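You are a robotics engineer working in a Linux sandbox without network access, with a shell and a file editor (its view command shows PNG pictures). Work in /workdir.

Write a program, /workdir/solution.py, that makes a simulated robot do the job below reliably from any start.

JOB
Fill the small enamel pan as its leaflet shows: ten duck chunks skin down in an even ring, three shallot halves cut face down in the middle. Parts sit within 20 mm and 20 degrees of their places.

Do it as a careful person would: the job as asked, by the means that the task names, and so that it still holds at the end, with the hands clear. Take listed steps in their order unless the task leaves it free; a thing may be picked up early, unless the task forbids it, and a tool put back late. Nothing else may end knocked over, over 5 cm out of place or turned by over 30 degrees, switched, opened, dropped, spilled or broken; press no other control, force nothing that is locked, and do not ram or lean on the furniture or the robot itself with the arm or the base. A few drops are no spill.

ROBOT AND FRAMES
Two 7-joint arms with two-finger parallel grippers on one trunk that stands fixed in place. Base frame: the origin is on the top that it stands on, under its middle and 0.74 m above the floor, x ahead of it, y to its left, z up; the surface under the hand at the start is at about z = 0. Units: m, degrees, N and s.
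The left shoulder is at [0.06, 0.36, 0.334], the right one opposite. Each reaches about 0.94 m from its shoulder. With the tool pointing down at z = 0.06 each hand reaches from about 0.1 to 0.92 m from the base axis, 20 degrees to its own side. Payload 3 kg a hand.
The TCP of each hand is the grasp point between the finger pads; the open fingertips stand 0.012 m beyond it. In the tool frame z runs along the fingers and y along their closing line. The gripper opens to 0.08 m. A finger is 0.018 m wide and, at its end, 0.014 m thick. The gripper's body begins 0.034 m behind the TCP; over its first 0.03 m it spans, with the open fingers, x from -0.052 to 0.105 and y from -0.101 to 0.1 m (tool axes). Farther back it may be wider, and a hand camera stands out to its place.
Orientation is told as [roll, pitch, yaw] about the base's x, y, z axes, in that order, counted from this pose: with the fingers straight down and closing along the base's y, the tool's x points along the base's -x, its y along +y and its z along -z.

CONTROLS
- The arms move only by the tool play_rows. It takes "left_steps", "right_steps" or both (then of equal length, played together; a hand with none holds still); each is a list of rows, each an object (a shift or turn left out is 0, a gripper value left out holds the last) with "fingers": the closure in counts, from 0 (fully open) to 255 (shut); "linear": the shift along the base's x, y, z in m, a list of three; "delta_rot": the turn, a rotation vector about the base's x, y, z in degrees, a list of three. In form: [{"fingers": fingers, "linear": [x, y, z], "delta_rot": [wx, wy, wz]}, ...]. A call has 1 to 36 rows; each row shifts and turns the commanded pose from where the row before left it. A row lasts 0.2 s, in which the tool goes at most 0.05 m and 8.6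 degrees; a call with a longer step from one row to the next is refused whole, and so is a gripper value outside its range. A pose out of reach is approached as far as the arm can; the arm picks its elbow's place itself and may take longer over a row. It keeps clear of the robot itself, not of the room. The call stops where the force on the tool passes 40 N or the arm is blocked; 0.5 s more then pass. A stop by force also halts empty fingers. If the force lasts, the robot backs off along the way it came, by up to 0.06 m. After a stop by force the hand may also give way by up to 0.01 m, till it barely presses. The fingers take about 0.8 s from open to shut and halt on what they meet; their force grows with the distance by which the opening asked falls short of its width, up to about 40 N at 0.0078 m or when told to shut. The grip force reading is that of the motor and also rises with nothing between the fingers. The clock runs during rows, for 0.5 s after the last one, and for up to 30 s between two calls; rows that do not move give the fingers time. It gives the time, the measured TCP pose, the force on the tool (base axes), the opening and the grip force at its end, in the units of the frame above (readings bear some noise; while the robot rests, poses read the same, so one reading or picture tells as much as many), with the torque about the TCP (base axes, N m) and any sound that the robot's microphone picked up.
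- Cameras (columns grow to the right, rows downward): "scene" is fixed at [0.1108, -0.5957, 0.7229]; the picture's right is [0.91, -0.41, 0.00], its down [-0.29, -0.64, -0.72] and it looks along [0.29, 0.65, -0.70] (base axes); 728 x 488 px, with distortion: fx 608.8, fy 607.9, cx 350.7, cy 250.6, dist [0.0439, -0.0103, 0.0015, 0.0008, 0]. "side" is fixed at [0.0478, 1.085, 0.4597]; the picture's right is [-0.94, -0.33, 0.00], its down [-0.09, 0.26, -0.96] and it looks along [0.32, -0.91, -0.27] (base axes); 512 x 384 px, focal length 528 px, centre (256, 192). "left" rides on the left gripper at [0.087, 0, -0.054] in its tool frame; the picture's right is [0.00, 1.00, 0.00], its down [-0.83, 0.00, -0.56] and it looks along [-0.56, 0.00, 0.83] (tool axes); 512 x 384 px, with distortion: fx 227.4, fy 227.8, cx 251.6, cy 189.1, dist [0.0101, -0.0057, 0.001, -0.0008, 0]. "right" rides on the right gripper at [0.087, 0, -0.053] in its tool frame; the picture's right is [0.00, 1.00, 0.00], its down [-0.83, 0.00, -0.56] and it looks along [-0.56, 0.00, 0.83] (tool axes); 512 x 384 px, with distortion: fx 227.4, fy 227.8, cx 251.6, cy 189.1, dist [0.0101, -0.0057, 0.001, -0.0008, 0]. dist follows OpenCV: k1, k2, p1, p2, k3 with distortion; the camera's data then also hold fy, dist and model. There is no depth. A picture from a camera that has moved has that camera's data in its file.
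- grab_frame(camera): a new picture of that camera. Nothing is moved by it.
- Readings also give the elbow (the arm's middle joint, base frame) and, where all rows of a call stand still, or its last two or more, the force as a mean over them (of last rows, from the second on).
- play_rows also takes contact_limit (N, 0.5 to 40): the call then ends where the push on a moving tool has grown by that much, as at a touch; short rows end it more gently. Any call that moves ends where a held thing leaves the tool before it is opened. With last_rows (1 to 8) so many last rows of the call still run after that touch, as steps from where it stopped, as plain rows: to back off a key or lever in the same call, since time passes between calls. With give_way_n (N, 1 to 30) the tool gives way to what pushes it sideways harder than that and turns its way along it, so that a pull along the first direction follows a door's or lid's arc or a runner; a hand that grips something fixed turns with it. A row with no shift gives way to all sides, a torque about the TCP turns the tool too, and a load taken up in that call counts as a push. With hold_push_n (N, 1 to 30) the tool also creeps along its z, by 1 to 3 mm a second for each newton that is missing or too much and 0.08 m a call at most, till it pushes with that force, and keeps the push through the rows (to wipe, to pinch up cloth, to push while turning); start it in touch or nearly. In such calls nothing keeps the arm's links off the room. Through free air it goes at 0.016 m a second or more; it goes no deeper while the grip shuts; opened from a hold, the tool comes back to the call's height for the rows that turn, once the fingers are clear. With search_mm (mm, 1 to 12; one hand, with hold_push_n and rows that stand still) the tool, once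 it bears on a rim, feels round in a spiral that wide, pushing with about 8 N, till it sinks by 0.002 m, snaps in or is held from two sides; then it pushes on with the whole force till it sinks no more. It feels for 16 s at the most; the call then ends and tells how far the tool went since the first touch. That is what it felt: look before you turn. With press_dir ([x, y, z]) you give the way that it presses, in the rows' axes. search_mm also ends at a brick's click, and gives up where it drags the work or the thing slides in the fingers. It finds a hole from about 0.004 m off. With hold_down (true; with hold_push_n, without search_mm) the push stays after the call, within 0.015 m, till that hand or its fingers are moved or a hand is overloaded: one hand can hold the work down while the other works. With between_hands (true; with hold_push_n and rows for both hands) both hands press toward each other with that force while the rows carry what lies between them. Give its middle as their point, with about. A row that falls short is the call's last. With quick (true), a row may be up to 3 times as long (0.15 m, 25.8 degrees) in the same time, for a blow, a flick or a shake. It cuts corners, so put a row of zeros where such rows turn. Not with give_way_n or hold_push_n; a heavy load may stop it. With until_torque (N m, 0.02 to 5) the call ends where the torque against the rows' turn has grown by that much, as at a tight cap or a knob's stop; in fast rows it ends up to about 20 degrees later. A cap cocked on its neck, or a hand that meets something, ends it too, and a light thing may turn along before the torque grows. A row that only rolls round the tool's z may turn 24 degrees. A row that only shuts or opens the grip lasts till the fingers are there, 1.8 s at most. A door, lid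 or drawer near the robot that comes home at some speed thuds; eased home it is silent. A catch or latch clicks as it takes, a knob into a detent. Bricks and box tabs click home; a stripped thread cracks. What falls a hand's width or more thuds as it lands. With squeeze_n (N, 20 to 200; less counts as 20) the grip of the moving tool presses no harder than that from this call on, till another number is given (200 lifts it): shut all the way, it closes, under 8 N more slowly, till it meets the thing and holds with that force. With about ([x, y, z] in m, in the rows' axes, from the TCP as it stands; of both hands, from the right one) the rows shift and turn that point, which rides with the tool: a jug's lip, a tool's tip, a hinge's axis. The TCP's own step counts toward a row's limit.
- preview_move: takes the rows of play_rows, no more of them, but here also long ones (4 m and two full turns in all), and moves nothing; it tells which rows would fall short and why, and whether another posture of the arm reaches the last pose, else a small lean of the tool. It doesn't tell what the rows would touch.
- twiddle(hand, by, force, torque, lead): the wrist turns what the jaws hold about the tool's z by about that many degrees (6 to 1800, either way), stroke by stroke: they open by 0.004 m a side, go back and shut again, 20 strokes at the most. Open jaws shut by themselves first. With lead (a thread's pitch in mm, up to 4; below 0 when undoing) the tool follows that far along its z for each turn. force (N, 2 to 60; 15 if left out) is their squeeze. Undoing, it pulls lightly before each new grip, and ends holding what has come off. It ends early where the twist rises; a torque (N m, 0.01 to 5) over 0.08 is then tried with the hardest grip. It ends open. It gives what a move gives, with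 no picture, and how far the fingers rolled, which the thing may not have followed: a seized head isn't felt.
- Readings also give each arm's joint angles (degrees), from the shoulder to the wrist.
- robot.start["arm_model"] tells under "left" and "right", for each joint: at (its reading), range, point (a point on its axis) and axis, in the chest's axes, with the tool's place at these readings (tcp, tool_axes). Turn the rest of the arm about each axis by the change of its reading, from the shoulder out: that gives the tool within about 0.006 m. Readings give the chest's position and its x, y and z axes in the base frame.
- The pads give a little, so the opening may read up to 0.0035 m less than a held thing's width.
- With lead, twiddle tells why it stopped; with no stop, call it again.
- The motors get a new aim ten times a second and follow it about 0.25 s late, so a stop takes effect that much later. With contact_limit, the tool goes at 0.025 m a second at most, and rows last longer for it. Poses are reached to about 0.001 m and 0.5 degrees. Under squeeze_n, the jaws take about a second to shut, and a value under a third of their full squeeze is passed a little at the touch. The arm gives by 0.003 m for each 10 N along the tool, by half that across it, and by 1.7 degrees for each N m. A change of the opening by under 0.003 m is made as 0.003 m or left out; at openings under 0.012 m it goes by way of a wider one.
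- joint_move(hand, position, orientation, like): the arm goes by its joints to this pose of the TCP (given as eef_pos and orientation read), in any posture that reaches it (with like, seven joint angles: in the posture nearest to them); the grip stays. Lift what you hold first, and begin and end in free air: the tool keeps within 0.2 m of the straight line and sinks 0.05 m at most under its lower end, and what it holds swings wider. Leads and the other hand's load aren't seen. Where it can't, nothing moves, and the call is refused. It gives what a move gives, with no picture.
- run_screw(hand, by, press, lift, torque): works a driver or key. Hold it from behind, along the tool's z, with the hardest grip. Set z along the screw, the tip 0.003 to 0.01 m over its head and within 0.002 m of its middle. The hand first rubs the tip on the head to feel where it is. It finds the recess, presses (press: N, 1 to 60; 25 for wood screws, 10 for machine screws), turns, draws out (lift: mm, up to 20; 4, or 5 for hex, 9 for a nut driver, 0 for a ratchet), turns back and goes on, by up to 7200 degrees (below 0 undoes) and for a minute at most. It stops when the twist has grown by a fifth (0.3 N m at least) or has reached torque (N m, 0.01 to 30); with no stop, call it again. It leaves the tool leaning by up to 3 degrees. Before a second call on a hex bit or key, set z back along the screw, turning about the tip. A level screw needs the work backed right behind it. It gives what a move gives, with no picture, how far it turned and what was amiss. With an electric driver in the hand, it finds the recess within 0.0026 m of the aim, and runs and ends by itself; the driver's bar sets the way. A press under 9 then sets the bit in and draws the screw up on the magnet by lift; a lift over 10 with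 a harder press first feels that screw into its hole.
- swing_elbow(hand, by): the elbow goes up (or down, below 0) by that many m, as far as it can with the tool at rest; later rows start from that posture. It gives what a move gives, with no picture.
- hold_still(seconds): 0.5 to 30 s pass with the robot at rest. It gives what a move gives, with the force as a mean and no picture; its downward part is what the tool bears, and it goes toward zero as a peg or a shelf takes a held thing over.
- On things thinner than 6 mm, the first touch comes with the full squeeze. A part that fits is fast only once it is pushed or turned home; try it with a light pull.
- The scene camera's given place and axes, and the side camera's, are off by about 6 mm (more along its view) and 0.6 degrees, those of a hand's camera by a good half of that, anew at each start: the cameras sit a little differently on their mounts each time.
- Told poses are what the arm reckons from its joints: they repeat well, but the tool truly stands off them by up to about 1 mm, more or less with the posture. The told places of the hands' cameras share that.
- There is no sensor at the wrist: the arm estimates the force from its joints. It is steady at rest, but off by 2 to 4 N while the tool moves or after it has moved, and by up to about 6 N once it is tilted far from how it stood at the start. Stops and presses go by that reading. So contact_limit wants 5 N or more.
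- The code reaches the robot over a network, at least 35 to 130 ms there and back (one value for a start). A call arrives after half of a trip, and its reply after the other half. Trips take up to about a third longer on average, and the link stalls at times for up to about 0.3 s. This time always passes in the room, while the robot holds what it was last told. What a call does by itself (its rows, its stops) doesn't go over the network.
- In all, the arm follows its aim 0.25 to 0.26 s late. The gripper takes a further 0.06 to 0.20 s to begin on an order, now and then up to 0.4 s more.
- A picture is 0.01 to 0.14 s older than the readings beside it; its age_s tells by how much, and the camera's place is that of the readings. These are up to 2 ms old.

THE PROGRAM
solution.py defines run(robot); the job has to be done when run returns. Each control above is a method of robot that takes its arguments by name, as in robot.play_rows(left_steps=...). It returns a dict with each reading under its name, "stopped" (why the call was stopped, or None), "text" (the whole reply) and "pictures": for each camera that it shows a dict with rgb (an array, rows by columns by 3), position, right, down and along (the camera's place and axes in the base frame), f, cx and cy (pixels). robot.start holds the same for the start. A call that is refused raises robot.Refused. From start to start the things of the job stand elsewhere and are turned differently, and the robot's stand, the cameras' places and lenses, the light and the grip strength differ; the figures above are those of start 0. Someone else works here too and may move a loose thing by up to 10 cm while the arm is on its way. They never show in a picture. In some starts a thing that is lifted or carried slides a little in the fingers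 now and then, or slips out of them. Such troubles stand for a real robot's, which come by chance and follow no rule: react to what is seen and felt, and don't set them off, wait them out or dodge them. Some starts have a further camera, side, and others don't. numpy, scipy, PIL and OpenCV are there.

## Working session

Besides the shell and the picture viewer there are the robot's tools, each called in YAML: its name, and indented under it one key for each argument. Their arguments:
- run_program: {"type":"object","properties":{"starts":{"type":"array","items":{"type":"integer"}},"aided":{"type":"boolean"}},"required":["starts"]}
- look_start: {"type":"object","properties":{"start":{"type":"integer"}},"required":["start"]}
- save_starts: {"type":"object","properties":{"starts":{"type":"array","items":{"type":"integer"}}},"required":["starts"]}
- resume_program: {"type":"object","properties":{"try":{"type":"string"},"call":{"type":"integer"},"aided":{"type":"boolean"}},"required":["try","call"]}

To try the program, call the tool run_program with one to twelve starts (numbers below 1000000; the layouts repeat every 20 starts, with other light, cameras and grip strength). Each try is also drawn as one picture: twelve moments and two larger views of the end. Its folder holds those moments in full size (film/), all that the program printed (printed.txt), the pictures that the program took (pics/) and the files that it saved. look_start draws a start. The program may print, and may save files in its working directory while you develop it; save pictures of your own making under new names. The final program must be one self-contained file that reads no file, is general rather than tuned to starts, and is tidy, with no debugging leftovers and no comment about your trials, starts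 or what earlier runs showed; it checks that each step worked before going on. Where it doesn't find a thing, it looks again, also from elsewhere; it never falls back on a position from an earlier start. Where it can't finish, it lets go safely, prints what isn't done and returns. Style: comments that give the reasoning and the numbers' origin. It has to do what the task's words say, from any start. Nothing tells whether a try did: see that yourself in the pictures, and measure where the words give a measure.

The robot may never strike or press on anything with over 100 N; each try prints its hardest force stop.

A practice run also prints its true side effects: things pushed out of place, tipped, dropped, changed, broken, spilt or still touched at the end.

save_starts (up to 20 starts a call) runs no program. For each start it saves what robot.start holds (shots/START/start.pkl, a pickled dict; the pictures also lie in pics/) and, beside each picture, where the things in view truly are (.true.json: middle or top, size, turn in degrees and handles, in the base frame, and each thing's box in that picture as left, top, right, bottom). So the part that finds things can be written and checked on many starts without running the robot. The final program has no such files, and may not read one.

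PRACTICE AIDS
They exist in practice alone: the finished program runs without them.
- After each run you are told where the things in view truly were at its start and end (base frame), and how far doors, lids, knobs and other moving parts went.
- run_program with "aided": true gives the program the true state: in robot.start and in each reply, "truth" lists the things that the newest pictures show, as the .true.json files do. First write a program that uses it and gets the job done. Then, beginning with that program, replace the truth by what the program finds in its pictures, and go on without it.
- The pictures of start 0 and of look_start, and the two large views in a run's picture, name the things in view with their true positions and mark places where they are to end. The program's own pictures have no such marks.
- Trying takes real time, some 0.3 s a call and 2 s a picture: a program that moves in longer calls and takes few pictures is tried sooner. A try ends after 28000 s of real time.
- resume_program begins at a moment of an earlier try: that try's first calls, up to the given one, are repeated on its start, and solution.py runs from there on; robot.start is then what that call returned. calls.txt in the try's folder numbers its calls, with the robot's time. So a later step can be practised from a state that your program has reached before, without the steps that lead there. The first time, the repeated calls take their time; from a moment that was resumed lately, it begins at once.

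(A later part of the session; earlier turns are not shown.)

```bash
cd /workdir && cat src/e_part.py src/f_arm.py
```

```text
# Half sizes. A chunk's axes run along it, across it and from its skin to its meat; a shallot half's
# last axis runs from its cut face to its dome.
HALF = {"chunk": np.array([0.0155, 0.012, 0.013]), "shallot": np.array([0.0165, 0.0165, 0.010])}
WANTED = {"shallot": 3, "chunk": 10}
# Their outlines: a chunk tapers from 31 to 25.5 mm toward its meat, with 2.5 mm rounded off its edges.
CORNERS = {"chunk": [(np.array([x, 0.0118, 0.013]) - 0.0025 * cut) * [front, side, end]
                     for x, end in ((0.0155, -1), (0.01275, 1))
                     for front in (1, -1) for side in (1, -1) for cut in 1 - np.eye(3)],
           "shallot": [0.0172 * np.cos(rise) * heading(around) + (0.0225 * np.sin(rise) - 0.01) * UP
                       for rise in np.radians([0, 25, 50, 75]) for around in range(0, 360, 30)]}
FACES = {kind: np.unique(ConvexHull(points).equations.round(6), axis=0) for kind, points in CORNERS.items()}
LAYERS = (-0.005, -0.0095)  # along a chunk's last axis: 18 mm of meat, 4.5 mm of fat, then the skin
# How a chunk can rest, after what turn it looks the same, and how likely that is: skin down, on its
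# long side, skin up, on its end.
RESTS = [(np.eye(3), 180, 1.0), (turn([np.pi / 2, 0, 0]), 360, 1.0), (turn_y(180), 180, 0.95), (turn_y(90), 360, 0.95)]

# Each surface in the hand cameras: its hue (degrees), its redness and the log of its red over that of
# the part's top, first as the usual value and then as the spread.
LOOKS = np.array([
    [(3, 0.23, 0.0), (4, 0.07, 0.12)], [(4, 0.36, -0.7), (5, 0.11, 0.45)],  # meat, facing up and aside
    [(22, 0.11, 0.2), (8, 0.04, 0.13)], [(19, 0.20, -0.4), (7, 0.09, 0.45)],  # fat
    [(20, 0.28, -0.25), (5, 0.12, 0.28)], [(11, 0.42, -0.9), (7, 0.15, 0.55)],  # skin
    [(-12, 0.22, 0.0), (5, 0.06, 0.15)], [(-10, 0.30, -0.45), (5, 0.08, 0.35)],  # shallot
    [(24, 0.17, -0.8), (5, 0.05, 0.35)], [(36, 0.15, -0.45), (5, 0.04, 0.35)],  # the boards, the top
    [(60, 0.07, 0.1), (8, 0.03, 0.4)], [(0, 0, 0), (5, 0.06, 0.4)]], np.float32)  # the pan, the ground at hand
SURFACES = 8  # the first so many belong to the parts
PIXEL, STAMP = 0.001, 28  # parts are drawn on a level grid, out to so many pixels from their middle
LEAST_MATCH = 1.0  # a part in plain view scores 2 to 3.5, bare ground below 0


@dataclass(eq=False)
class Part:
    kind: str
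    centre: np.ndarray
    axes: np.ndarray
    match: float = 0.0  # how well the pictures bear it out: its mean log odds against bare ground

    @classmethod
    def resting(cls, kind, spot, axes):
        part = cls(kind, np.array(spot, float), axes)
        part.centre[2] += part.half_height()
        return part

    def half_height(self, turned=np.eye(3)):
        upward, half = np.abs((turned @ self.axes)[..., 2, :]), HALF[self.kind]
        if self.kind == "shallot":
            return np.hypot(upward[..., 0], upward[..., 1]) * half[0] + upward[..., 2] * half[2]
        return upward @ half

    def foot(self):
        return self.centre - self.half_height() * UP

    def face_down(self):
        return self.axes[2, 2] > 0.9

    def turn_from(self, other):
        """The least turn, as a rotation vector in degrees, that makes the other part lie like this one."""
        if self.kind == "shallot":
            return np.zeros(3)
        turns = Rotation.from_matrix([self.axes @ turn_z(flip) @ other.axes.T for flip in (0, 180)])
        return min(turns.as_rotvec(degrees=True), key=np.linalg.norm)

    def surfaces(self, eye, points):
        """Which of its surfaces lies on the ray from the eye through each point, -1 where none does."""
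        normals, offsets = np.float32(FACES[self.kind][:, :3]), FACES[self.kind][:, 3]
        start, rays = (eye - self.centre) @ self.axes, np.float32((points - eye) @ self.axes)
        slopes = np.tensordot(normals, rays, (1, 2)) + np.float32(1e-12)
        meets = np.float32(-normals @ start - offsets)[:, None, None] / slopes
        entries = np.where(slopes < 0, meets, -9)
        entry = entries.max(axis=0)
        layer = np.digitize(start[2] + entry * rays[..., 2], LAYERS) if self.kind == "chunk" else 3
        aside = (normals @ self.axes[2])[entries.argmax(axis=0)] < 0.7
        return np.where(entry < np.where(slopes > 0, meets, 9).min(axis=0), 2 * layer + aside, -1)


def colours(view, points):
    """Hue, redness and log red at the points, and whether they have the colour of meat or shallot."""
    red, green, blue = np.moveaxis(view.sample(view.rgb.astype(np.float32), points), 2, 0)
    hue, redness = np.degrees(np.arctan2(green - blue, red - green)), (red - green) / (red + green + blue + 20)
    return np.dstack([hue, redness, np.log(red + 10)]), (np.abs(hue + 6) < 18) & (redness > 0.12)


def edge_field(images):
    """Slopes as complex numbers, squared so that an edge counts the same whichever side is brighter."""
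    down, across = np.gradient(images, axis=(1, 2))
    return (down + 1j * across) ** 2


def evidence(view, points, others):
    """Maps of each surface's log odds against bare ground, then two of the edges; 0 where blocked."""
    looks, fleshy = colours(view, points)
    free = view.sample(view.open, points) > 0
    for other in others:
        free &= other.surfaces(view.place, points) < 0
    if np.sum(fleshy & free) < 50:
        return np.zeros((SURFACES + 2,) + free.shape)
    looks[..., 2] -= np.percentile(looks[..., 2][fleshy & free], 75)
    usual, spread = LOOKS[:, 0, None, None].copy(), LOOKS[:, 1, None, None]
    usual[-1] = np.median(looks[free], axis=0)
    # Heavy tails, a floor under the shares and a cap on the edges keep glints from outvoting the rest.
    fits = 1 / np.prod((1 + ((looks - usual) / spread) ** 2 / 3) ** 2 * spread, axis=3)
    shares = fits / fits.sum(axis=0)
    odds = np.log((shares[:SURFACES] + 0.05) / (shares[SURFACES:].sum(axis=0) + 0.05))
    edges = edge_field(np.moveaxis(np.sqrt(view.sample(view.rgb.astype(np.float32), points)), 2, 0)).sum(axis=0)
    edges *= 18 / (np.abs(edges) + 0.5)
    return np.vstack([odds, [edges.real, edges.imag]]) * free


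def best_fit(guesses, weights, views, others, reach):
    """The guess that the pictures bear out best when it may shift by up to reach; all stand on one spot."""
    foot, span = guesses[0].foot(), round(reach / PIXEL)
    patch = foot + plane_grid(*np.outer([-1, 1.001], [span + STAMP] * 2) * PIXEL, PIXEL, 0.016)
    stamp, size = patch[span:-span, span:-span], patch.shape[:2]
    others = [other for other in others if np.linalg.norm(other.centre - foot) < 0.09]
    votes, areas = 0, 0
    for view in views:
        drawn = np.array([guess.surfaces(view.place, stamp) for guess in guesses])
        areas = areas + np.sum(drawn >= 0, axis=(1, 2))
        shapes = [np.float32(drawn == surface) for surface in range(SURFACES)]
        outlines = sum(edge_field(ndimage.gaussian_filter(shape, (0, 0.7, 0.7)))
                       for shape in (sum(shapes), sum(shapes[::2]), sum(shapes[2:4])))  # all, its top, its fat
        for shape, odds in zip([*shapes, outlines.real, outlines.imag], evidence(view, patch, others)):
            votes = votes + fft.rfft2(shape, size).conj() * fft.rfft2(np.float32(odds))
    votes = fft.irfft2(votes, size)[:, :2 * span + 1, :2 * span + 1]
    best, i, j = np.unravel_index(np.argmax(votes * np.reshape(weights, (-1, 1, 1))), votes.shape)
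    guess = guesses[best]
    return Part(guess.kind, guess.centre + PIXEL * np.array([i - span, j - span, 0]), guess.axes,
                votes[best, i, j] / areas[best])


def fit_part(spot, views, others, reach, like=None):
    """The part that rests within reach of a spot: first roughly, lying in any way, then finely."""
    guesses, weights = zip((Part.resting("shallot", spot, np.eye(3)), 1.0), *(
        (Part.resting("chunk", spot, turn_z(yaw) @ axes), weight)
        for axes, period, weight in RESTS for yaw in range(0, period, 12)))
    if like:  # from above, a chunk that lies skin down is nearly square, so what is expected has a lead
        weights = [1.15 if guess.kind == like.kind and np.linalg.norm(guess.turn_from(like)) < 40 else weight
                   for guess, weight in zip(guesses, weights)]
    part = best_fit(guesses, weights, views, others, reach)
    turns = np.arange(-10, 11, 2) if part.kind == "chunk" else [0]
    return best_fit([Part(part.kind, part.centre, turn_z(by) @ part.axes) for by in turns], 1, views, others, 0.003)


def refind(part, view, scene, reach):
    """The part as a close picture shows it, or None if it is not within reach of where it should be."""
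    seen = fit_part(part.foot(), [view], [other for other in scene.parts if other is not part], reach + 0.004, part)
    near = np.abs(seen.foot() - part.foot()).max() <= reach
    return seen if near and seen.kind == part.kind and seen.match > LEAST_MATCH else None


def sight(view, points):
    """How well a view shows the points: best from near and straight above, not at all beyond 55 degrees."""
    rays = view.place - points
    distance = np.linalg.norm(rays, axis=-1)
    return view.sample(view.open, points) * np.maximum(rays[..., 2] / distance - 0.57, 0) / distance


def find_parts(views, scene, heights):
    """The parts on the top: low patches of their colour and size that fit their shapes."""
    level = GRID + 0.025 * UP
    sights = np.array([sight(view, level) for view in views], np.float32)
    share = np.sum(sights * [colours(view, level)[1] for view in views], axis=0) / (sights.sum(axis=0) + 0.1)
    blobs = cv2.GaussianBlur(share, (0, 0), 0.007 / CELL) - cv2.GaussianBlur(share, (0, 0), 0.014 / CELL)
    peaks = np.argwhere((blobs == ndimage.maximum_filter(blobs, 9)) & (blobs > 0.12) & (heights < 0.075))
    sights = ndimage.minimum_filter(sights, (1, 15, 15))
    ring = 0.027 * np.array([heading(angle) for angle in range(0, 360, 15)])
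    parts = []
    for i, j in sorted(peaks, key=lambda cell: -blobs[tuple(cell)])[:28]:
        spot, best = GRID[i, j], [views[k] for k in np.argsort(-sights[:, i, j])[:4]]
        # Off the boards and the pan there are red tools; unlike a part, they go on past a part's size.
        ground = scene.ground(spot + 0.3 * ring).max()
        doubt = 0 if ground else 1.6 * share[cells(spot + ring)].max()
        fits = []
        for rise in (0, 0.012, 0.024):  # it may have come to lie on something
            fits.append(fit_part(spot + (ground + rise) * UP, best, parts, 0.008))
            fits[-1].match -= doubt + 15 * rise
            if doubt > 1 or not 0.3 < fits[0].match < 1.8:
                break
        part = max(fits, key=lambda fit: fit.match)
        if part.match > LEAST_MATCH and all(np.linalg.norm(part.centre - other.centre) > 0.02 for other in parts):
            parts.append(part)
    parts.sort(key=lambda part: -part.match)
    return [part for kind, count in WANTED.items() for part in [p for p in parts if p.kind == kind][:count]]


HIGH = 0.34  # the hand clears everything from here up
REST = np.array([0.36, 0.58, 0.42, 30, 0])  # of the left hand: high and well aside
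REST_JOINTS = [-36, -34, 0, 138, 0, 76, -6]  # there with the elbow up, for either arm
STILL = {"linear": [0.0, 0.0, 0.0]}


# A pose is [x, y, z, yaw, pitch]. The fingers close level, across the heading that yaw gives; a
# positive pitch leans the hand toward that heading, and at 34 degrees its camera looks straight down.
def tool_axes(poses):
    return Rotation.from_euler("ZY", poses[..., 3:], degrees=True).as_matrix() @ TOOL_DOWN


def raised(pose, z):
    return np.array([pose[0], pose[1], max(pose[2], z), pose[3], pose[4]])


def upright(pose):
    return pose * [1, 1, 1, 1, 0]


def between(start, end, shift, angle):
    """Evenly spaced poses after start up to end, at most shift (m) and angle (degrees) apart."""
    count = max(np.linalg.norm((end - start)[:3]) / shift, np.linalg.norm((end - start)[3:]) / angle, 1)
    return np.linspace(start, end, int(np.ceil(count)) + 1)[1:]


def unit(v):
    return v / np.linalg.norm(v, axis=-1, keepdims=True)


class Setback(Exception):
    """A step did not go as planned; the scene has to be looked at again."""


class Arm:
    def __init__(self, robot, name):
        self.robot, self.name = robot, name
        self.side = 1 if name == "left" else -1
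        self.shoulder = np.add(robot.start["chest position"], robot.start["arm_model"][name]["point"][0])
        self.mirror = np.array([1, self.side, 1, self.side, 1])
        self.mount = None  # of its camera, once that is calibrated
        self.shunned = []  # poses that were out of reach or came to nothing
        self.read(robot.start)

    def read(self, reply):
        angles = reply[self.name + "_orientation"]
        self.axes = Rotation.from_euler("xyz", angles, degrees=True).as_matrix() @ TOOL_DOWN
        self.width = reply[self.name + "_width"]
        # The joints tell which of the full turns the yaw is in, so that it is unwound the right way.
        j1, _, j3, _, j5, j6, j7 = reply[self.name + "_joint angles"]
        wound = self.side * (j7 - j1 - j3 + j5 * np.cos(np.radians(j6)))
        self.elbow_swing = abs(j3)
        self.pose = np.array([*reply[self.name + "_eef_pos"], wound + wrap(angles[2] - wound), angles[1]])

    def wrist(self, poses):
        """Where joints 5 and 6 cross: 0.207 m behind the TCP and 0.088 m aside, by the arm's model."""
        back = -tool_axes(poses)[..., 2]
        flange = poses[:, :3] + 0.207 * back
        inward = (self.shoulder - flange) * [1, 1, 0]
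        return flange + 0.088 * unit(inward - back * np.sum(inward * back, axis=1, keepdims=True))

    def twist(self, poses):
        """How far joint 7 is from the middle of its range, -209 to 119 degrees."""
        return poses[:, 3] - bearing((self.wrist(poses) - self.shoulder).T) + 45 * self.side

    def unwound(self, poses):
        """The same poses, each with its yaw in the full turn that suits joint 7."""
        twist = self.twist(poses)
        return poses + np.outer(wrap(twist) - twist, [0, 0, 0, 1, 0])

    def strain(self, poses):
        """0 for an easy posture, about 1 where the arm is folded, stretched, wound up or at its dead point."""
        line, back = self.shoulder - self.wrist(poses), -tool_axes(poses)[..., 2]
        span, inward = np.linalg.norm(line, axis=1), unit(line * [1, 1, 0])
        # With the elbow up, upper arm (0.327 m) and forearm (0.393 m, cranked by 12 degrees) make a triangle.
        corner = np.arccos(np.clip((0.393 ** 2 + span ** 2 - 0.327 ** 2) / (2 * 0.393 * span), -1, 1))
        forearm = np.degrees(np.arcsin(line[:, 2] / span) + corner) + 12
        bend = 90 - forearm - np.degrees(np.arctan2(np.sum(back * inward, axis=1), back[:, 2]))
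        sideways = np.degrees(np.arcsin(np.abs(np.cross(inward, back)[:, 2])))
        # With the hand in line with the forearm, a lean to the side swings the elbow far out.
        excess = [(0.29 - span) / 0.07, (span - 0.64) / 0.04, (np.abs(self.twist(poses)) - 130) / 25,
                  (10 - bend) / 25, (sideways - np.maximum(bend, 0) - 8) / 25]
        shun = sum(np.exp(-np.sum(((poses - pose) / [0.03, 0.03, 0.03, 25, 25]) ** 2, axis=1)) for pose in self.shunned)
        return np.sum(np.maximum(excess, 0) ** 2, axis=0) + 0.6 * shun

    def rows(self, path, shift, angle):
        """Rows along a path, with a still row at each corner, as the arm follows a quarter second late."""
        rows, pose, axes = [], self.pose, self.axes
        for corner in path:
            if rows and np.allclose(corner, pose):
                continue
            for step in between(pose, corner, shift, angle):
                turned = Rotation.from_matrix(tool_axes(step) @ axes.T).as_rotvec(degrees=True)
                rows.append({"linear": (step - pose)[:3].tolist(), "delta_rot": turned.tolist()})
                pose, axes = step, tool_axes(step)
            rows.append(STILL)
        return rows

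    def play(self, rows, **options):
        """Plays rows, 36 to a call, and tells why they were stopped, or None."""
        for first in range(0, len(rows), 36):
            reply = self.robot.play_rows(**{self.name + "_steps": rows[first:first + 36]}, **options)
            self.read(reply)
            if reply["stopped"]:
                return reply["stopped"]
        return None

    def move(self, *path):
        stopped = self.play(self.rows(path, 0.035, 7))
        miss = self.pose - path[-1]
        if stopped or np.linalg.norm(miss[:3]) > 0.005 or np.linalg.norm(miss[3:]) > 3:
            raise Setback(f"the {self.name} hand did not arrive ({stopped})")

    def retire(self):
        """Goes to rest. Rows let the elbow wander off, so a move by the joints sets it up again there."""
        rest, lifted = REST * self.mirror, raised(self.pose, HIGH)
        self.play(self.rows([lifted, upright(lifted), rest], 0.035, 7))
        if self.pose[2] > HIGH - 0.01 and self.elbow_swing > 5:
            with contextlib.suppress(self.robot.Refused):
                self.read(self.robot.joint_move(hand=self.name, position=rest[:3].tolist(),
                                                orientation=[0, 0, rest[3]], like=REST_JOINTS))
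        self.move(raised(self.pose, HIGH), rest)

    def lower(self, pose):
        """Goes down by feel, slowly for the last centimetre, and tells by how much a touch cut it short."""
        for goal, shift in ((pose + [0, 0, 0.01, 0, 0], 0.005), (pose, 0.002)):
            if self.pose[2] > goal[2] and self.play(self.rows([goal], shift, 3), contact_limit=7):
                break
        return self.pose[2] - pose[2]

    def reaches(self, path):
        rows = [row for row in self.rows(path, 0.25, 60) if row is not STILL]
        try:
            return "every row is in reach" in self.robot.preview_move(**{self.name + "_steps": rows})["text"]
        except self.robot.Refused:
            return False

    def open(self, opening):
        self.play([{"fingers": int(round(255 * (1 - opening / 0.08)))}, STILL])

    def shut(self):
        """Grips with the least force that the jaws offer, and tells the width held."""
        self.play([{"fingers": 255}, STILL], squeeze_n=20)
        return self.width

    def look(self):
        picture = self.robot.grab_frame(camera=self.name)["pictures"][self.name]
        return View(picture, self.width, np.zeros(6) if self.mount is None else self.mount)
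```

```bash
cd /workdir && cat src/g_scene.py src/h_plan.py
```

```text
# The pan from its middle outward, as radius and height: the floor, its rounded edge, the wall, the bead.
FLOOR_Z = 0.005
PAN_PROFILE = np.array([(0.100, FLOOR_Z), (0.108, 0.008), (0.1145, 0.045), (0.119, 0.045)])
# The leaflet's view from above, scaled by the pan: radius and bearings from the far handle. Both radii
# are taken in by 3 to 4 mm, which leaves a finger equal room inside and outside the ring.
LAYOUT = {"shallot": (0.0245, np.arange(0, 360, 120)), "chunk": (0.0725, np.arange(18, 360, 36))}


def disc(radius):
    size = 2 * round(radius / CELL) + 1
    return cv2.getStructuringElement(cv2.MORPH_ELLIPSE, (size, size))


def cells(points):
    index = np.rint((points[..., :2] - TOP_LOW) / CELL).astype(int)
    return np.clip(index[..., 0], 0, GRID.shape[0] - 1), np.clip(index[..., 1], 0, GRID.shape[1] - 1)


class Scene:
    """What is known of the top: pan, boards and parts by their shapes, all else as a height map."""

    def __init__(self, pan, pan_yaw, boards):
        self.pan, self.pan_yaw, self.boards = pan, pan_yaw, boards
        self.parts, self.clutter = [], np.zeros(GRID.shape[:2])

    def in_pan(self, points, margin=0.0):
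        return np.linalg.norm(points[..., :2] - self.pan, axis=-1) < RIM_RADIUS + margin

    def handles(self, margin=0.0):
        local = np.abs((GRID[..., :2] - self.pan) @ turn_z(self.pan_yaw)[:2, :2])
        return (local[..., 0] < 0.148 + margin) & (local[..., 1] < 0.042 + margin) & ~self.in_pan(GRID)

    def ground(self, points):
        """The height of the top, a board or the pan's floor under the points."""
        boarded = np.any([on_board(points, board) for board in self.boards], axis=0)
        return np.where(self.in_pan(points), FLOOR_Z, boarded * BOARD_Z)

    def take_clutter(self, heights):
        """Keeps what pan, boards and parts do not explain; stereo draws things about 1 cm too wide."""
        known = self.in_pan(GRID, 0.016) | self.handles(0.014)
        for part in self.parts:
            known |= (np.linalg.norm((GRID - part.centre)[..., :2], axis=2) < 0.034) & (heights < part.centre[2] + 0.03)
        known |= heights < cv2.dilate(self.ground(GRID), disc(0.01)) + 0.011
        self.clutter = cv2.morphologyEx(np.where(known, 0, heights), cv2.MORPH_OPEN, disc(0.004))

    def heights(self, without=None):
        radius = np.linalg.norm(GRID[..., :2] - self.pan, axis=2)
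        heights = np.max([self.clutter, self.ground(GRID), np.interp(radius, *PAN_PROFILE.T, right=0),
                          self.handles() * (HANDLE_Z + 0.004)], axis=0)
        for part in self.parts:
            if part is without:
                continue
            offset, rise = (GRID - part.centre)[..., :2], part.half_height()
            if part.kind == "shallot" and part.face_down():
                dome = 1 - np.sum(offset ** 2, axis=2) / HALF["shallot"][0] ** 2
                top = np.where(dome > 0, part.centre[2] - rise + 2 * rise * np.sqrt(np.abs(dome)), 0)
            else:
                top = np.all(np.abs(offset @ part.axes[:2]) < HALF[part.kind], axis=2) * (part.centre[2] + rise)
            heights = np.maximum(heights, top)
        return heights

    def places(self, kind):
        """Each place's middle and its bearing from the pan's middle."""
        radius, bearings = LAYOUT[kind]
        return [(self.pan + radius * heading(self.pan_yaw + b)[:2], self.pan_yaw + b) for b in bearings]

    def seated(self, part, shift=0.010, angle=11):
        """Whether a part sits in a place; by default within about half of what the job allows."""
        if not part.face_down() or part.centre[2] > FLOOR_Z + part.half_height() + 0.008:
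            return False
        return any(np.linalg.norm(part.centre[:2] - middle) < shift
                   and (part.kind == "shallot" or abs(wrap(bearing(part.axes[:, 1]) - outward, 180)) < angle)
                   for middle, outward in self.places(part.kind))


# The hand in the tool frame, as the pictures show it: the palm, the block behind it, the camera with its
# bracket, and balls (middle, radius) for the flange, its plug and the last joint.
FINGERS = np.vstack([finger_section(z) * (1, side, 1) for z in np.linspace(0.012, -0.034, 13) for side in (1, -1)])
PALM = np.vstack([box_skin(*box, 0.01) for box in (
    ((-0.020, -0.101, -0.110), (0.020, 0.101, -0.034)), ((-0.052, -0.018, -0.085), (-0.020, 0.018, -0.040)),
    ((0.072, -0.014, -0.085), (0.094, 0.014, -0.044)), ((0.094, -0.014, -0.080), (0.108, 0.014, -0.054)),
    ((0.020, -0.010, -0.100), (0.072, 0.010, -0.075)))])
WRIST = np.array([(0, 0, -0.13, 0.048), (0, 0, -0.17, 0.048), (0, 0, -0.207, 0.06),
                  (0, 0.06, -0.14, 0.03), (0, -0.06, -0.14, 0.03)])
GAPS_WANTED = np.array([0.004, 0.008, 0.02])  # fingers, palm, wrist: the farther from the TCP, the less sure
LEVELS = np.concatenate([np.arange(0, 0.0799, CELL), np.arange(0.08, 0.4, 0.01)])


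class Clearance:
    """The distance from any point to a height map's things, below zero inside them."""

    def __init__(self, heights):
        self.heights, layers, gap = heights, [], -CELL
        for z, rise in zip(LEVELS, np.diff(LEVELS, prepend=-CELL)):
            solid = np.uint8(heights > z)
            outside, inside = (cv2.distanceTransform(m, cv2.DIST_L2, 3) * CELL - CELL / 2 for m in (1 - solid, solid))
            gap = np.where(solid, np.maximum(z - heights, -inside), np.minimum(outside, gap + rise))
            layers.append(np.float32(gap))
        self.layers = np.array(layers)

    def at(self, points):
        level = np.rint(np.interp(points[..., 2], LEVELS, np.arange(len(LEVELS)))).astype(int)
        return self.layers[(level, *cells(points))] + points[..., 2] - LEVELS[level]

    def gaps(self, arm, poses, openings):
        """For each pose, the least distance of the fingers, the palm and the wrist from things."""
        axes, tcp = np.swapaxes(tool_axes(poses), 1, 2), poses[:, None, :3]
        fingers = FINGERS + np.sign(FINGERS) * [0, 0.5, 0] * np.reshape(openings, (-1, 1, 1))
        wrist = np.min(self.at(tcp + WRIST[:, :3] @ axes) - WRIST[:, 3], axis=1)
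        return np.column_stack([self.at(tcp + fingers @ axes).min(axis=1), self.at(tcp + PALM @ axes).min(axis=1),
                                np.minimum(wrist, self.at(arm.wrist(poses)) - 0.065)])

    def cost(self, arm, poses, openings):
        """0 with all the room wanted and an easy posture, about 1 at a touch or a joint's end."""
        lacking = np.maximum(1 - self.gaps(arm, poses, openings) / GAPS_WANTED, 0)
        return np.sum(lacking ** 2, axis=1) + arm.strain(poses)

    def route(self, arm, start, goal):
        """Up, across at the lowest height that leaves 2 cm all round, and down.

        The hand crosses upright, since turning it while it leans drags the elbow down.
        """
        for z in np.arange(0.08, HIGH + 0.01, 0.02):
            path = [raised(start, z), upright(raised(start, z)), upright(raised(goal, z)), raised(goal, z)]
            across = np.vstack([between(*leg, 0.015, 8) for leg in zip(path, path[1:])])
            if self.gaps(arm, across, 0.05).min() > 0.02:
                break
        return path + [goal]


# A chunk on its edge tips over at 46 degrees, so the hand swings it through 64 and lets it settle.
# The camera bars leans beyond -28 degrees, the block beyond 48.
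TIP = 64
LEANS = np.arange(-28, 49, 4)


@dataclass
class Grasp:
    arm: Arm
    part: Part
    pose: np.ndarray
    width: float
    opening: float
    tip: int  # +1 or -1 to tip the part over forward or backward, 0 to keep it as it lies
    to_pan: bool
    cost: float
    release: np.ndarray = None  # the pose in which the part is let go
    after: Part = None  # the part as it will then lie


def ways_to_take(part):
    """Each way as (yaw, width, tip, to_pan, cost), where cost counts the steps that the way wastes."""
    if part.kind == "shallot":
        return [(yaw, 2 * HALF["shallot"][0], 0, True, 0) for yaw in range(0, 360, 15)]
    ways = []
    for axis in np.argsort(np.abs(part.axes[2]))[:2]:
        for yaw in bearing(part.axes[:, axis]) + np.array([-90, 90]):
            width, skin = 2 * HALF["chunk"][axis], -part.axes[:, 2]
            # The ring leaves room for the fingers only inside and outside, so it goes in held across.
            ready = part.face_down() and axis == 1
            ways.append((yaw, width, 0, ready, 0 if ready else 1.5))
            if not part.face_down() and axis != 2:
                ways += [(yaw, width, tip, False, 0.2) for tip in (1, -1) if tip * skin @ heading(yaw) > -0.5]
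    return ways


def grasps(arm, part, room):
    """All grasps of a part by one arm, with their costs."""
    options, poses = [], []
    for (yaw, width, tip, to_pan, waste), lean, play in itertools.product(ways_to_take(part), LEANS, (0.014, 0.007)):
        if not LEANS[0] <= lean + tip * TIP <= LEANS[-1] or (not tip and abs(lean) > 28):
            continue
        pose = np.array([*part.centre, yaw, lean])
        if part.kind == "shallot":
            # The dome is upright only at its foot, so the fingertips go down to 3 mm over the ground.
            fingers = tool_axes(pose)
            pose[:2] -= 0.008 * fingers[:2, 2]
            pose[2] += 0.003 - HALF["shallot"][2] + 0.012 * abs(fingers[2, 2]) + 0.009 * abs(fingers[2, 0])
        else:
            pose[2] += part.half_height() - (0.006 if tip else 0.0035)  # the pads cover its upper two thirds
        poses.append(pose)
        options.append((width, width + play, tip, to_pan, waste + 0.15 * (play < 0.01) + (not tip) * abs(lean) / 100))
    poses = arm.unwound(np.array(poses))
    costs = room.cost(arm, poses, [option[1] for option in options])
    found = [Grasp(arm, part, pose, *option[:4], option[4] + cost) for pose, option, cost in zip(poses, options, costs)]
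    useful = [grasp for grasp in found if grasp.tip or grasp.to_pan]
    return useful if min(grasp.cost for grasp in useful) < 1 else found  # merely moving it aside is a last resort


def targets_in_pan(scene, grasp):
    """Rows of x, y, z, yaw, pitch and cost for every free place of the part's kind."""
    rows, lean = [], grasp.pose[4]
    for middle, outward in scene.places(grasp.part.kind):
        if all(other is grasp.part or np.linalg.norm(other.centre[:2] - middle) > 0.034 for other in scene.parts):
            yaws = outward + (np.array([-90, 90]) if grasp.part.kind == "chunk" else np.arange(0, 360, 15))
            rows += [(*middle, FLOOR_Z, yaw, pitch, abs(pitch - lean) / 100)
                     for yaw in yaws for pitch in {lean, lean / 2, 0}]
    return np.reshape(rows, (-1, 6))


def targets_aside(scene, grasp, room):
    """Rows as above for level spots with room for a part; food belongs on a board rather than the top."""
    ground = scene.ground(GRID)
    level = cv2.dilate(room.heights, disc(0.026)) < cv2.erode(ground, disc(0.026)) + 0.002
    spots = np.dstack([GRID[..., :2], ground])[::7, ::7][(level & ~scene.in_pan(GRID))[::7, ::7]]
    costs = np.linalg.norm((spots - grasp.part.centre)[:, :2], axis=1) + 1.0 * (spots[:, 2] == 0)
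    return np.reshape([(*spots[i], yaw, grasp.pose[4] + grasp.tip * TIP, costs[i])
                       for i in np.argsort(costs)[:110] for yaw in range(0, 360, 20)], (-1, 6))


def add_release(scene, grasp, room):
    """Gives the grasp its best way to put the part down, and adds the cost of that."""
    arm, part = grasp.arm, grasp.part
    targets = targets_in_pan(scene, grasp) if grasp.to_pan else targets_aside(scene, grasp, room)
    if not len(targets):
        grasp.cost = np.inf
        return
    poses = arm.unwound(targets[:, :5])
    turned = tool_axes(poses) @ tool_axes(grasp.pose).T
    poses[:, :3] += turned @ (grasp.pose[:3] - part.centre) + np.outer(part.half_height(turned), UP)
    costs = targets[:, 5] + room.cost(arm, poses, grasp.width + 0.005) + np.abs(poses[:, 3] - grasp.pose[3]) / 2000
    short_list = np.argsort(costs)[:60]
    if not grasp.to_pan:  # there it has to be taken up again, from above and crosswise
        again = [arm.unwound(upright(targets[short_list, :5]) + [0, 0, 0.02, swing, 0]) for swing in (-90, 90)]
        costs[short_list] += np.min([room.cost(arm, pose, 0.044) for pose in again], axis=0)
    best = short_list[np.argmin(costs[short_list])]
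    grasp.cost, grasp.release = grasp.cost + costs[best], poses[best]
    yaw = grasp.release[3]
    grasp.after = Part.resting(part.kind, targets[best, :3] + 0.007 * grasp.tip * heading(yaw),
                               turn_z(yaw) @ turn_y(90 * grasp.tip) @ turn_z(-grasp.pose[3]) @ part.axes)


def best_grasp(scene, arms, working, room):
    """The next step with the most room to it, or None if every one would run into something."""
    loose = [part for part in scene.parts if not scene.seated(part)]
    options = [grasp for arm in arms for part in loose for grasp in grasps(arm, part, room)]
    if any(part.kind == "shallot" for part in loose):
        # The shallots go in first, as on the leaflet; till then a chunk is only moved to make room.
        options = [grasp for grasp in options if grasp.part.kind == "shallot" or not grasp.to_pan]
        for grasp in options:
            grasp.cost += grasp.part.kind == "chunk"
    for grasp in options:
        grasp.cost += 0.3 * (grasp.arm is not working) - 0.5 * (scene.in_pan(grasp.part.centre) or grasp.to_pan)
    best, least, rooms = None, 5.0, {}
    for count, grasp in enumerate(sorted(options, key=lambda grasp: grasp.cost)[:60]):
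        if grasp.cost > least - 0.15 or (count > 10 and least < 1):
            break
        if grasp.part not in rooms:
            rooms[grasp.part] = Clearance(scene.heights(without=grasp.part))
        add_release(scene, grasp, rooms[grasp.part])
        if grasp.cost < least:
            best, least = grasp, grasp.cost
    return best
```

```bash
cd /workdir && cat src/i_job.py dev/hooks.py
```

```text
# Where each hand looks from: x, y, z, yaw and pitch for the left one, mirrored for the right. The views
# lie about 0.12 m apart for stereo, high over leaflets and tools, and are turned to show the mount's error.
SURVEY = np.array([
    (0.27, 0.33, 0.27, 10, 34), (0.40, 0.33, 0.27, 20, 30), (0.52, 0.32, 0.31, 10, 30), (0.52, 0.19, 0.31, 0, 30),
    (0.52, 0.06, 0.31, 0, 30), (0.45, -0.03, 0.21, 0, 34), (0.45, -0.17, 0.21, -20, 20), (0.36, -0.20, 0.21, -90, 25),
    (0.28, -0.16, 0.22, -150, 25), (0.36, -0.03, 0.20, -60, 25), (0.24, -0.16, 0.21, 0, 34), (0.26, -0.02, 0.21, 0, 34)])
SURVEY_SHIFTS = [(0, 0, 0, 0, 0), (-0.03, 0.04, 0.02, 10, 0), (-0.015, -0.04, 0.03, -10, 0)]  # one look after another
HOVER = np.array([0, 0, 0.065, 0, 0])  # over a grasp: the part shows above the fingertips
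CARRY = np.array([0, 0, 0.085, 0, 0])  # over a release: a held part clears the rim, and the camera sees it
MOST_STEPS, MOST_SETBACKS = 70, 14  # the job takes 23 steps if all goes well


class Job:
    def __init__(self, robot):
        self.arms = [Arm(robot, "left"), Arm(robot, "right")]
        self.away = list(self.arms)  # the arms that are not at rest
        self.shifts = itertools.cycle(SURVEY_SHIFTS)
        self.scene = None
        self.held = None  # the grasp that is under way, from shutting the fingers to opening them

    def call(self, arm):
        """Clears the way for one arm, or with None sends both to rest."""
        for other in list(self.away):
            if other is not arm or arm.elbow_swing > 25:
                other.retire()
                self.away.remove(other)
        self.away = [arm] if arm else []

    def survey(self):
        """Looks over the whole top with both hands and builds the scene anew."""
        views, path = [], SURVEY + next(self.shifts)
        for arm in sorted(self.arms, key=lambda arm: arm not in self.away):
            self.call(arm)
            arm.move(raised(arm.pose, HIGH), upright(raised(arm.pose, HIGH)), raised(path[0] * arm.mirror, HIGH))
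            arm.open(0.08)
            own = []
            for pose in path * arm.mirror:
                arm.move(pose)
                own.append(arm.look())
            if arm.mount is None:
                arm.mount = calibrate(own)
            if arm.mount is None:
                raise Setback(f"the pictures of the {arm.name} camera do not agree")
            views += own
        pan = find_pan(views, self.scene.pan_yaw if self.scene else 0)
        if pan is None:
            raise Setback("the pan was not found")
        scene, heights = Scene(*pan, find_boards(views)), stereo_heights(views)
        scene.parts = find_parts(views, scene, heights)
        scene.take_clutter(heights)
        self.scene = scene

    def choose(self, room):
        """The best next step that the robot's own preview finds in reach, or None."""
        for _ in range(12):
            grasp = best_grasp(self.scene, self.arms, self.away[-1], room)
            if grasp is None:
                break
            arm, over = grasp.arm, grasp.pose + HOVER
            self.call(arm)
            there = room.route(arm, arm.pose, over) + [grasp.pose]
            if arm.reaches(there + room.route(arm, grasp.pose, grasp.release + CARRY) + [grasp.release]):
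                return grasp
            arm.shunned.append(grasp.release if arm.reaches(there) else grasp.pose)
        return None

    def pick(self, grasp, room):
        """Takes the part, or tells by False that it lies otherwise than planned."""
        arm, part = grasp.arm, grasp.part
        arm.move(*room.route(arm, arm.pose, grasp.pose + HOVER))
        seen = refind(part, arm.look(), self.scene, 0.012)
        if seen is None:
            arm.shunned.append(grasp.pose)
            raise Setback(f"a {part.kind} is no longer where it was")
        shift, turned = seen.centre - part.centre, seen.turn_from(part)
        part.centre, part.axes = seen.centre, seen.axes
        if np.linalg.norm(shift) > 0.005 or np.linalg.norm(turned) > 12:
            return False
        grasp.pose = grasp.pose + [*shift, turned[2], 0]
        arm.open(grasp.opening)
        arm.move(grasp.pose + HOVER / 2)
        if arm.lower(grasp.pose) > 0.004:
            arm.shunned.append(grasp.pose)
            raise Setback(f"the hand touched something over a {part.kind}")
        self.held = grasp
        if not -0.006 < arm.shut() - grasp.width < 0.002:  # the pads give by up to 3.5 mm
            arm.shunned.append(grasp.pose)
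            if part.kind == "shallot" or not 0.018 < arm.width < 0.033:
                raise Setback(f"the fingers closed to {arm.width:.3f} m on a {part.kind}")
            part.axes = part.axes @ turn_z(90)  # its length was taken for its width
            self.let_go()
            return False
        self.scene.parts.remove(part)
        return True

    def put(self, grasp):
        arm, scene, kind, width = grasp.arm, self.scene, grasp.part.kind, grasp.arm.width
        arm.move(*Clearance(scene.heights()).route(arm, arm.pose, grasp.release + CARRY))
        if grasp.to_pan and not pan_stays(arm.look(), scene.pan):
            raise Setback("the pan is no longer where it was")
        arm.move(grasp.release + HOVER * 0.6)
        # A part that has slid in the fingers touches down a few mm early, one that meets a neighbour far more.
        if arm.lower(grasp.release - [0, 0, 0.001, 0, 0]) > 0.010 or arm.width < width - 0.009:
            arm.shunned.append(grasp.release)
            raise Setback(f"a {kind} could not be set down as planned")
        self.held = None
        arm.open(arm.width + (0.014 if grasp.tip else 0.007))
        arm.move(arm.pose + CARRY)
        arm.open(0.05)
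        seen = refind(grasp.after, arm.look(), scene, 0.02)
        if seen is None:
            raise Setback(f"a {kind} is not where it was put")
        scene.parts.append(seen)

    def let_go(self):
        """Puts what the hand still holds back where it was taken, and lifts the open hand."""
        grasp, self.held = self.held, None
        arm = grasp.arm
        if arm.width > 0.012 and np.linalg.norm((arm.pose - grasp.pose)[:3]) > 0.005:
            with contextlib.suppress(Setback):
                arm.move(*Clearance(self.scene.heights()).route(arm, arm.pose, grasp.pose + HOVER))
            arm.lower(arm.pose - (arm.pose - grasp.pose) * [0, 0, 1, 0, 0])
        arm.open(min(arm.width + 0.009, 0.08))
        with contextlib.suppress(Setback):
            arm.move(arm.pose + HOVER)

    def lacking(self):
        """For each kind, how many places are not filled to within three quarters of what the job allows."""
        seated = [part.kind for part in self.scene.parts if self.scene.seated(part, 0.015, 15)] if self.scene else []
        return {kind: count - seated.count(kind) for kind, count in WANTED.items() if seated.count(kind) < count}

    def work(self):
        """Steps follow a survey for as long as they go as planned; only a survey can call the job done."""
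        steps = setbacks = idle = 0
        while setbacks < MOST_SETBACKS and idle < len(SURVEY_SHIFTS):
            try:
                self.survey()
                if not self.lacking() or steps >= MOST_STEPS:
                    return
                idle += 1
                if len(self.scene.parts) < sum(WANTED.values()) and idle == 1:
                    continue  # something is hidden: look again from elsewhere before going on without it
                while steps < MOST_STEPS:
                    room = Clearance(self.scene.heights())
                    grasp = self.choose(room)
                    if grasp is None:
                        break
                    steps, idle = steps + 1, 0
                    if self.pick(grasp, room):
                        self.put(grasp)
            except Setback as setback:
                print(f"Looking again: {setback}.")
                setbacks += 1
                if self.held:
                    self.let_go()


def run(robot):
    job = Job(robot)
    job.work()
    try:
        job.call(None)
    except Setback as setback:
        print(f"Not done: {setback}.")
    for kind, count in job.lacking().items():
        print(f"Not done: {count} of the {WANTED[kind]} {kind} places in the pan are not seen to be filled.")


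import pickle, time
T0 = time.time()
DEV = {'n': 0, 'truth': None, 't': 0, 'low': 9}
def log(*a):
    with np.printoptions(precision=4, suppress=True, linewidth=200):
        open('log.txt', 'a').write(f"[{DEV['t']:.0f}|{time.time()-T0:.0f}] " + ' '.join(f'{x:.4f}' if isinstance(x, float) else str(x) for x in a) + '\n')
_print = print
def print(*a): log('PRINT', *a); _print(*a)
def ri(x): return np.round(x).astype(int).tolist()
def rp(p): return ri(p * [1000, 1000, 1000, 1, 1])
_read = Arm.read
def read(s, r):
    s.reply = r; DEV['t'] = r['t']; _read(s, r); DEV['low'] = min(DEV['low'], r[s.name + '_elbow'][2])
    if r['stopped'] and 'as much as was asked' not in r['stopped']: log('   STOP', s.name, r['stopped'], rp(s.pose), r[s.name + '_ft_force'], s.width)
    for k in r:
        if ('sound' in k or 'hear' in k) and r[k]: log('   SOUND', k, r[k])
Arm.read = read
def look(s):
    o = s.robot.grab_frame(camera=s.name); p = o['pictures'][s.name]; DEV['truth'] = o.get('truth'); m = np.zeros(6) if s.mount is None else s.mount
    pickle.dump(dict(p, truth=o.get('truth'), width=s.width, mount=m, arm=s.name, pose=s.pose), open(f"v{DEV['n']:03d}.pkl", 'wb'))
    v = View(p, s.width, m); v.n = DEV['n']; DEV['n'] += 1
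    return v
Arm.look = look
def wrapm(cls, name, after):
    old = getattr(cls, name)
    def new(s, *a):
        r = old(s, *a); after(s, r, *a); return r
    setattr(cls, name, new)
wrapm(Arm, 'shut', lambda s, r: log('  shut', r, ri(s.reply[s.name + '_joint angles'])))
wrapm(Arm, 'lower', lambda s, r, p: log('  lower', r, s.reply[s.name + '_ft_force'], s.width, 'touch' if s.reply['stopped'] else '', ri(s.reply[s.name + '_joint angles'])))
wrapm(Arm, 'retire', lambda s, r: log('  retire', s.name, ri(s.reply[s.name + '_joint angles'])))
def _re(s, ok, path):
    if not ok:
        try: log('  unreachable', rp(path[5]), rp(path[-1]), s.robot.preview_move(**{s.name + "_steps": [r for r in s.rows(path, 0.25, 60) if r is not STILL]})['text'][:200])
        except Exception as e: log('  refused', e)
wrapm(Arm, 'reaches', _re)
def _ch(s, g, r0):
    if g is None: return log('PLAN none')
    r1 = Clearance(s.scene.heights(without=g.part))
    log(f'PLAN v{DEV["n"]} {g.arm.name} {g.part.kind} tip{g.tip} pan{int(g.to_pan)} cost {g.cost:.2f} open {g.opening:.3f}', rp(g.pose), ri(r0.gaps(g.arm, g.pose[None], g.opening)[0] * 1000), '->', rp(g.release), ri(r1.gaps(g.arm, g.release[None], g.width + .005)[0] * 1000), np.round(g.arm.strain(np.array([g.pose, g.release])), 2), f"elbow {DEV['low']:.2f}")
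    DEV['low'] = 9
wrapm(Job, 'choose', _ch)
def true_parts(truth):
    out = []
    for u in truth:
        k = 'chunk' if 'chunk' in u['name'] else 'shallot' if 'shallot' in u['name'] else None
        if k:
            ax = np.eye(3) if k == 'shallot' else turn_z(u['yaw']) @ turn([np.radians(u['tilt']), 0, 0])
            out.append(Part(k, np.array(u['centre']), ax))
    return out
def err(q):
    if not DEV['truth']: return ''
    p = min(true_parts(DEV['truth']), key=lambda p: np.linalg.norm(p.centre - q.centre))
    return f"ERR {ri((q.centre - p.centre) * 1000)} {np.linalg.norm(q.turn_from(p)):.0f}" + (' KIND' if p.kind != q.kind else '')
_refind = refind
def refind(part, view, scene, reach):
    q = _refind(part, view, scene, reach); r = q or fit_part(part.foot(), [view], [o for o in scene.parts if o is not part], reach + 0.004, part)
    log(f'  see v{view.n}', 'OK' if q else 'NONE', r.kind, ri((r.centre - part.centre) * 1000), ri(r.turn_from(part)), f'm{r.match:.1f}', err(r))
    return q
def _sv(s, r):
    sc = s.scene; pickle.dump(dict(n=DEV['n'], pan=sc.pan, yaw=sc.pan_yaw, boards=sc.boards, clutter=np.float32(sc.clutter), parts=[(p.kind, p.centre, p.axes) for p in sc.parts], mounts={a.name: a.mount for a in s.arms}), open(f"scene{DEV['n']:03d}.pkl", 'wb'))
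    log(f'SURVEY v{DEV["n"]}', sc.pan, sc.pan_yaw, len(sc.parts), s.lacking(), 'm', [round(float(p.match), 1) for p in sc.parts], [err(p)[4:] for p in sc.parts] if DEV['truth'] else '')
wrapm(Job, 'survey', _sv)
```

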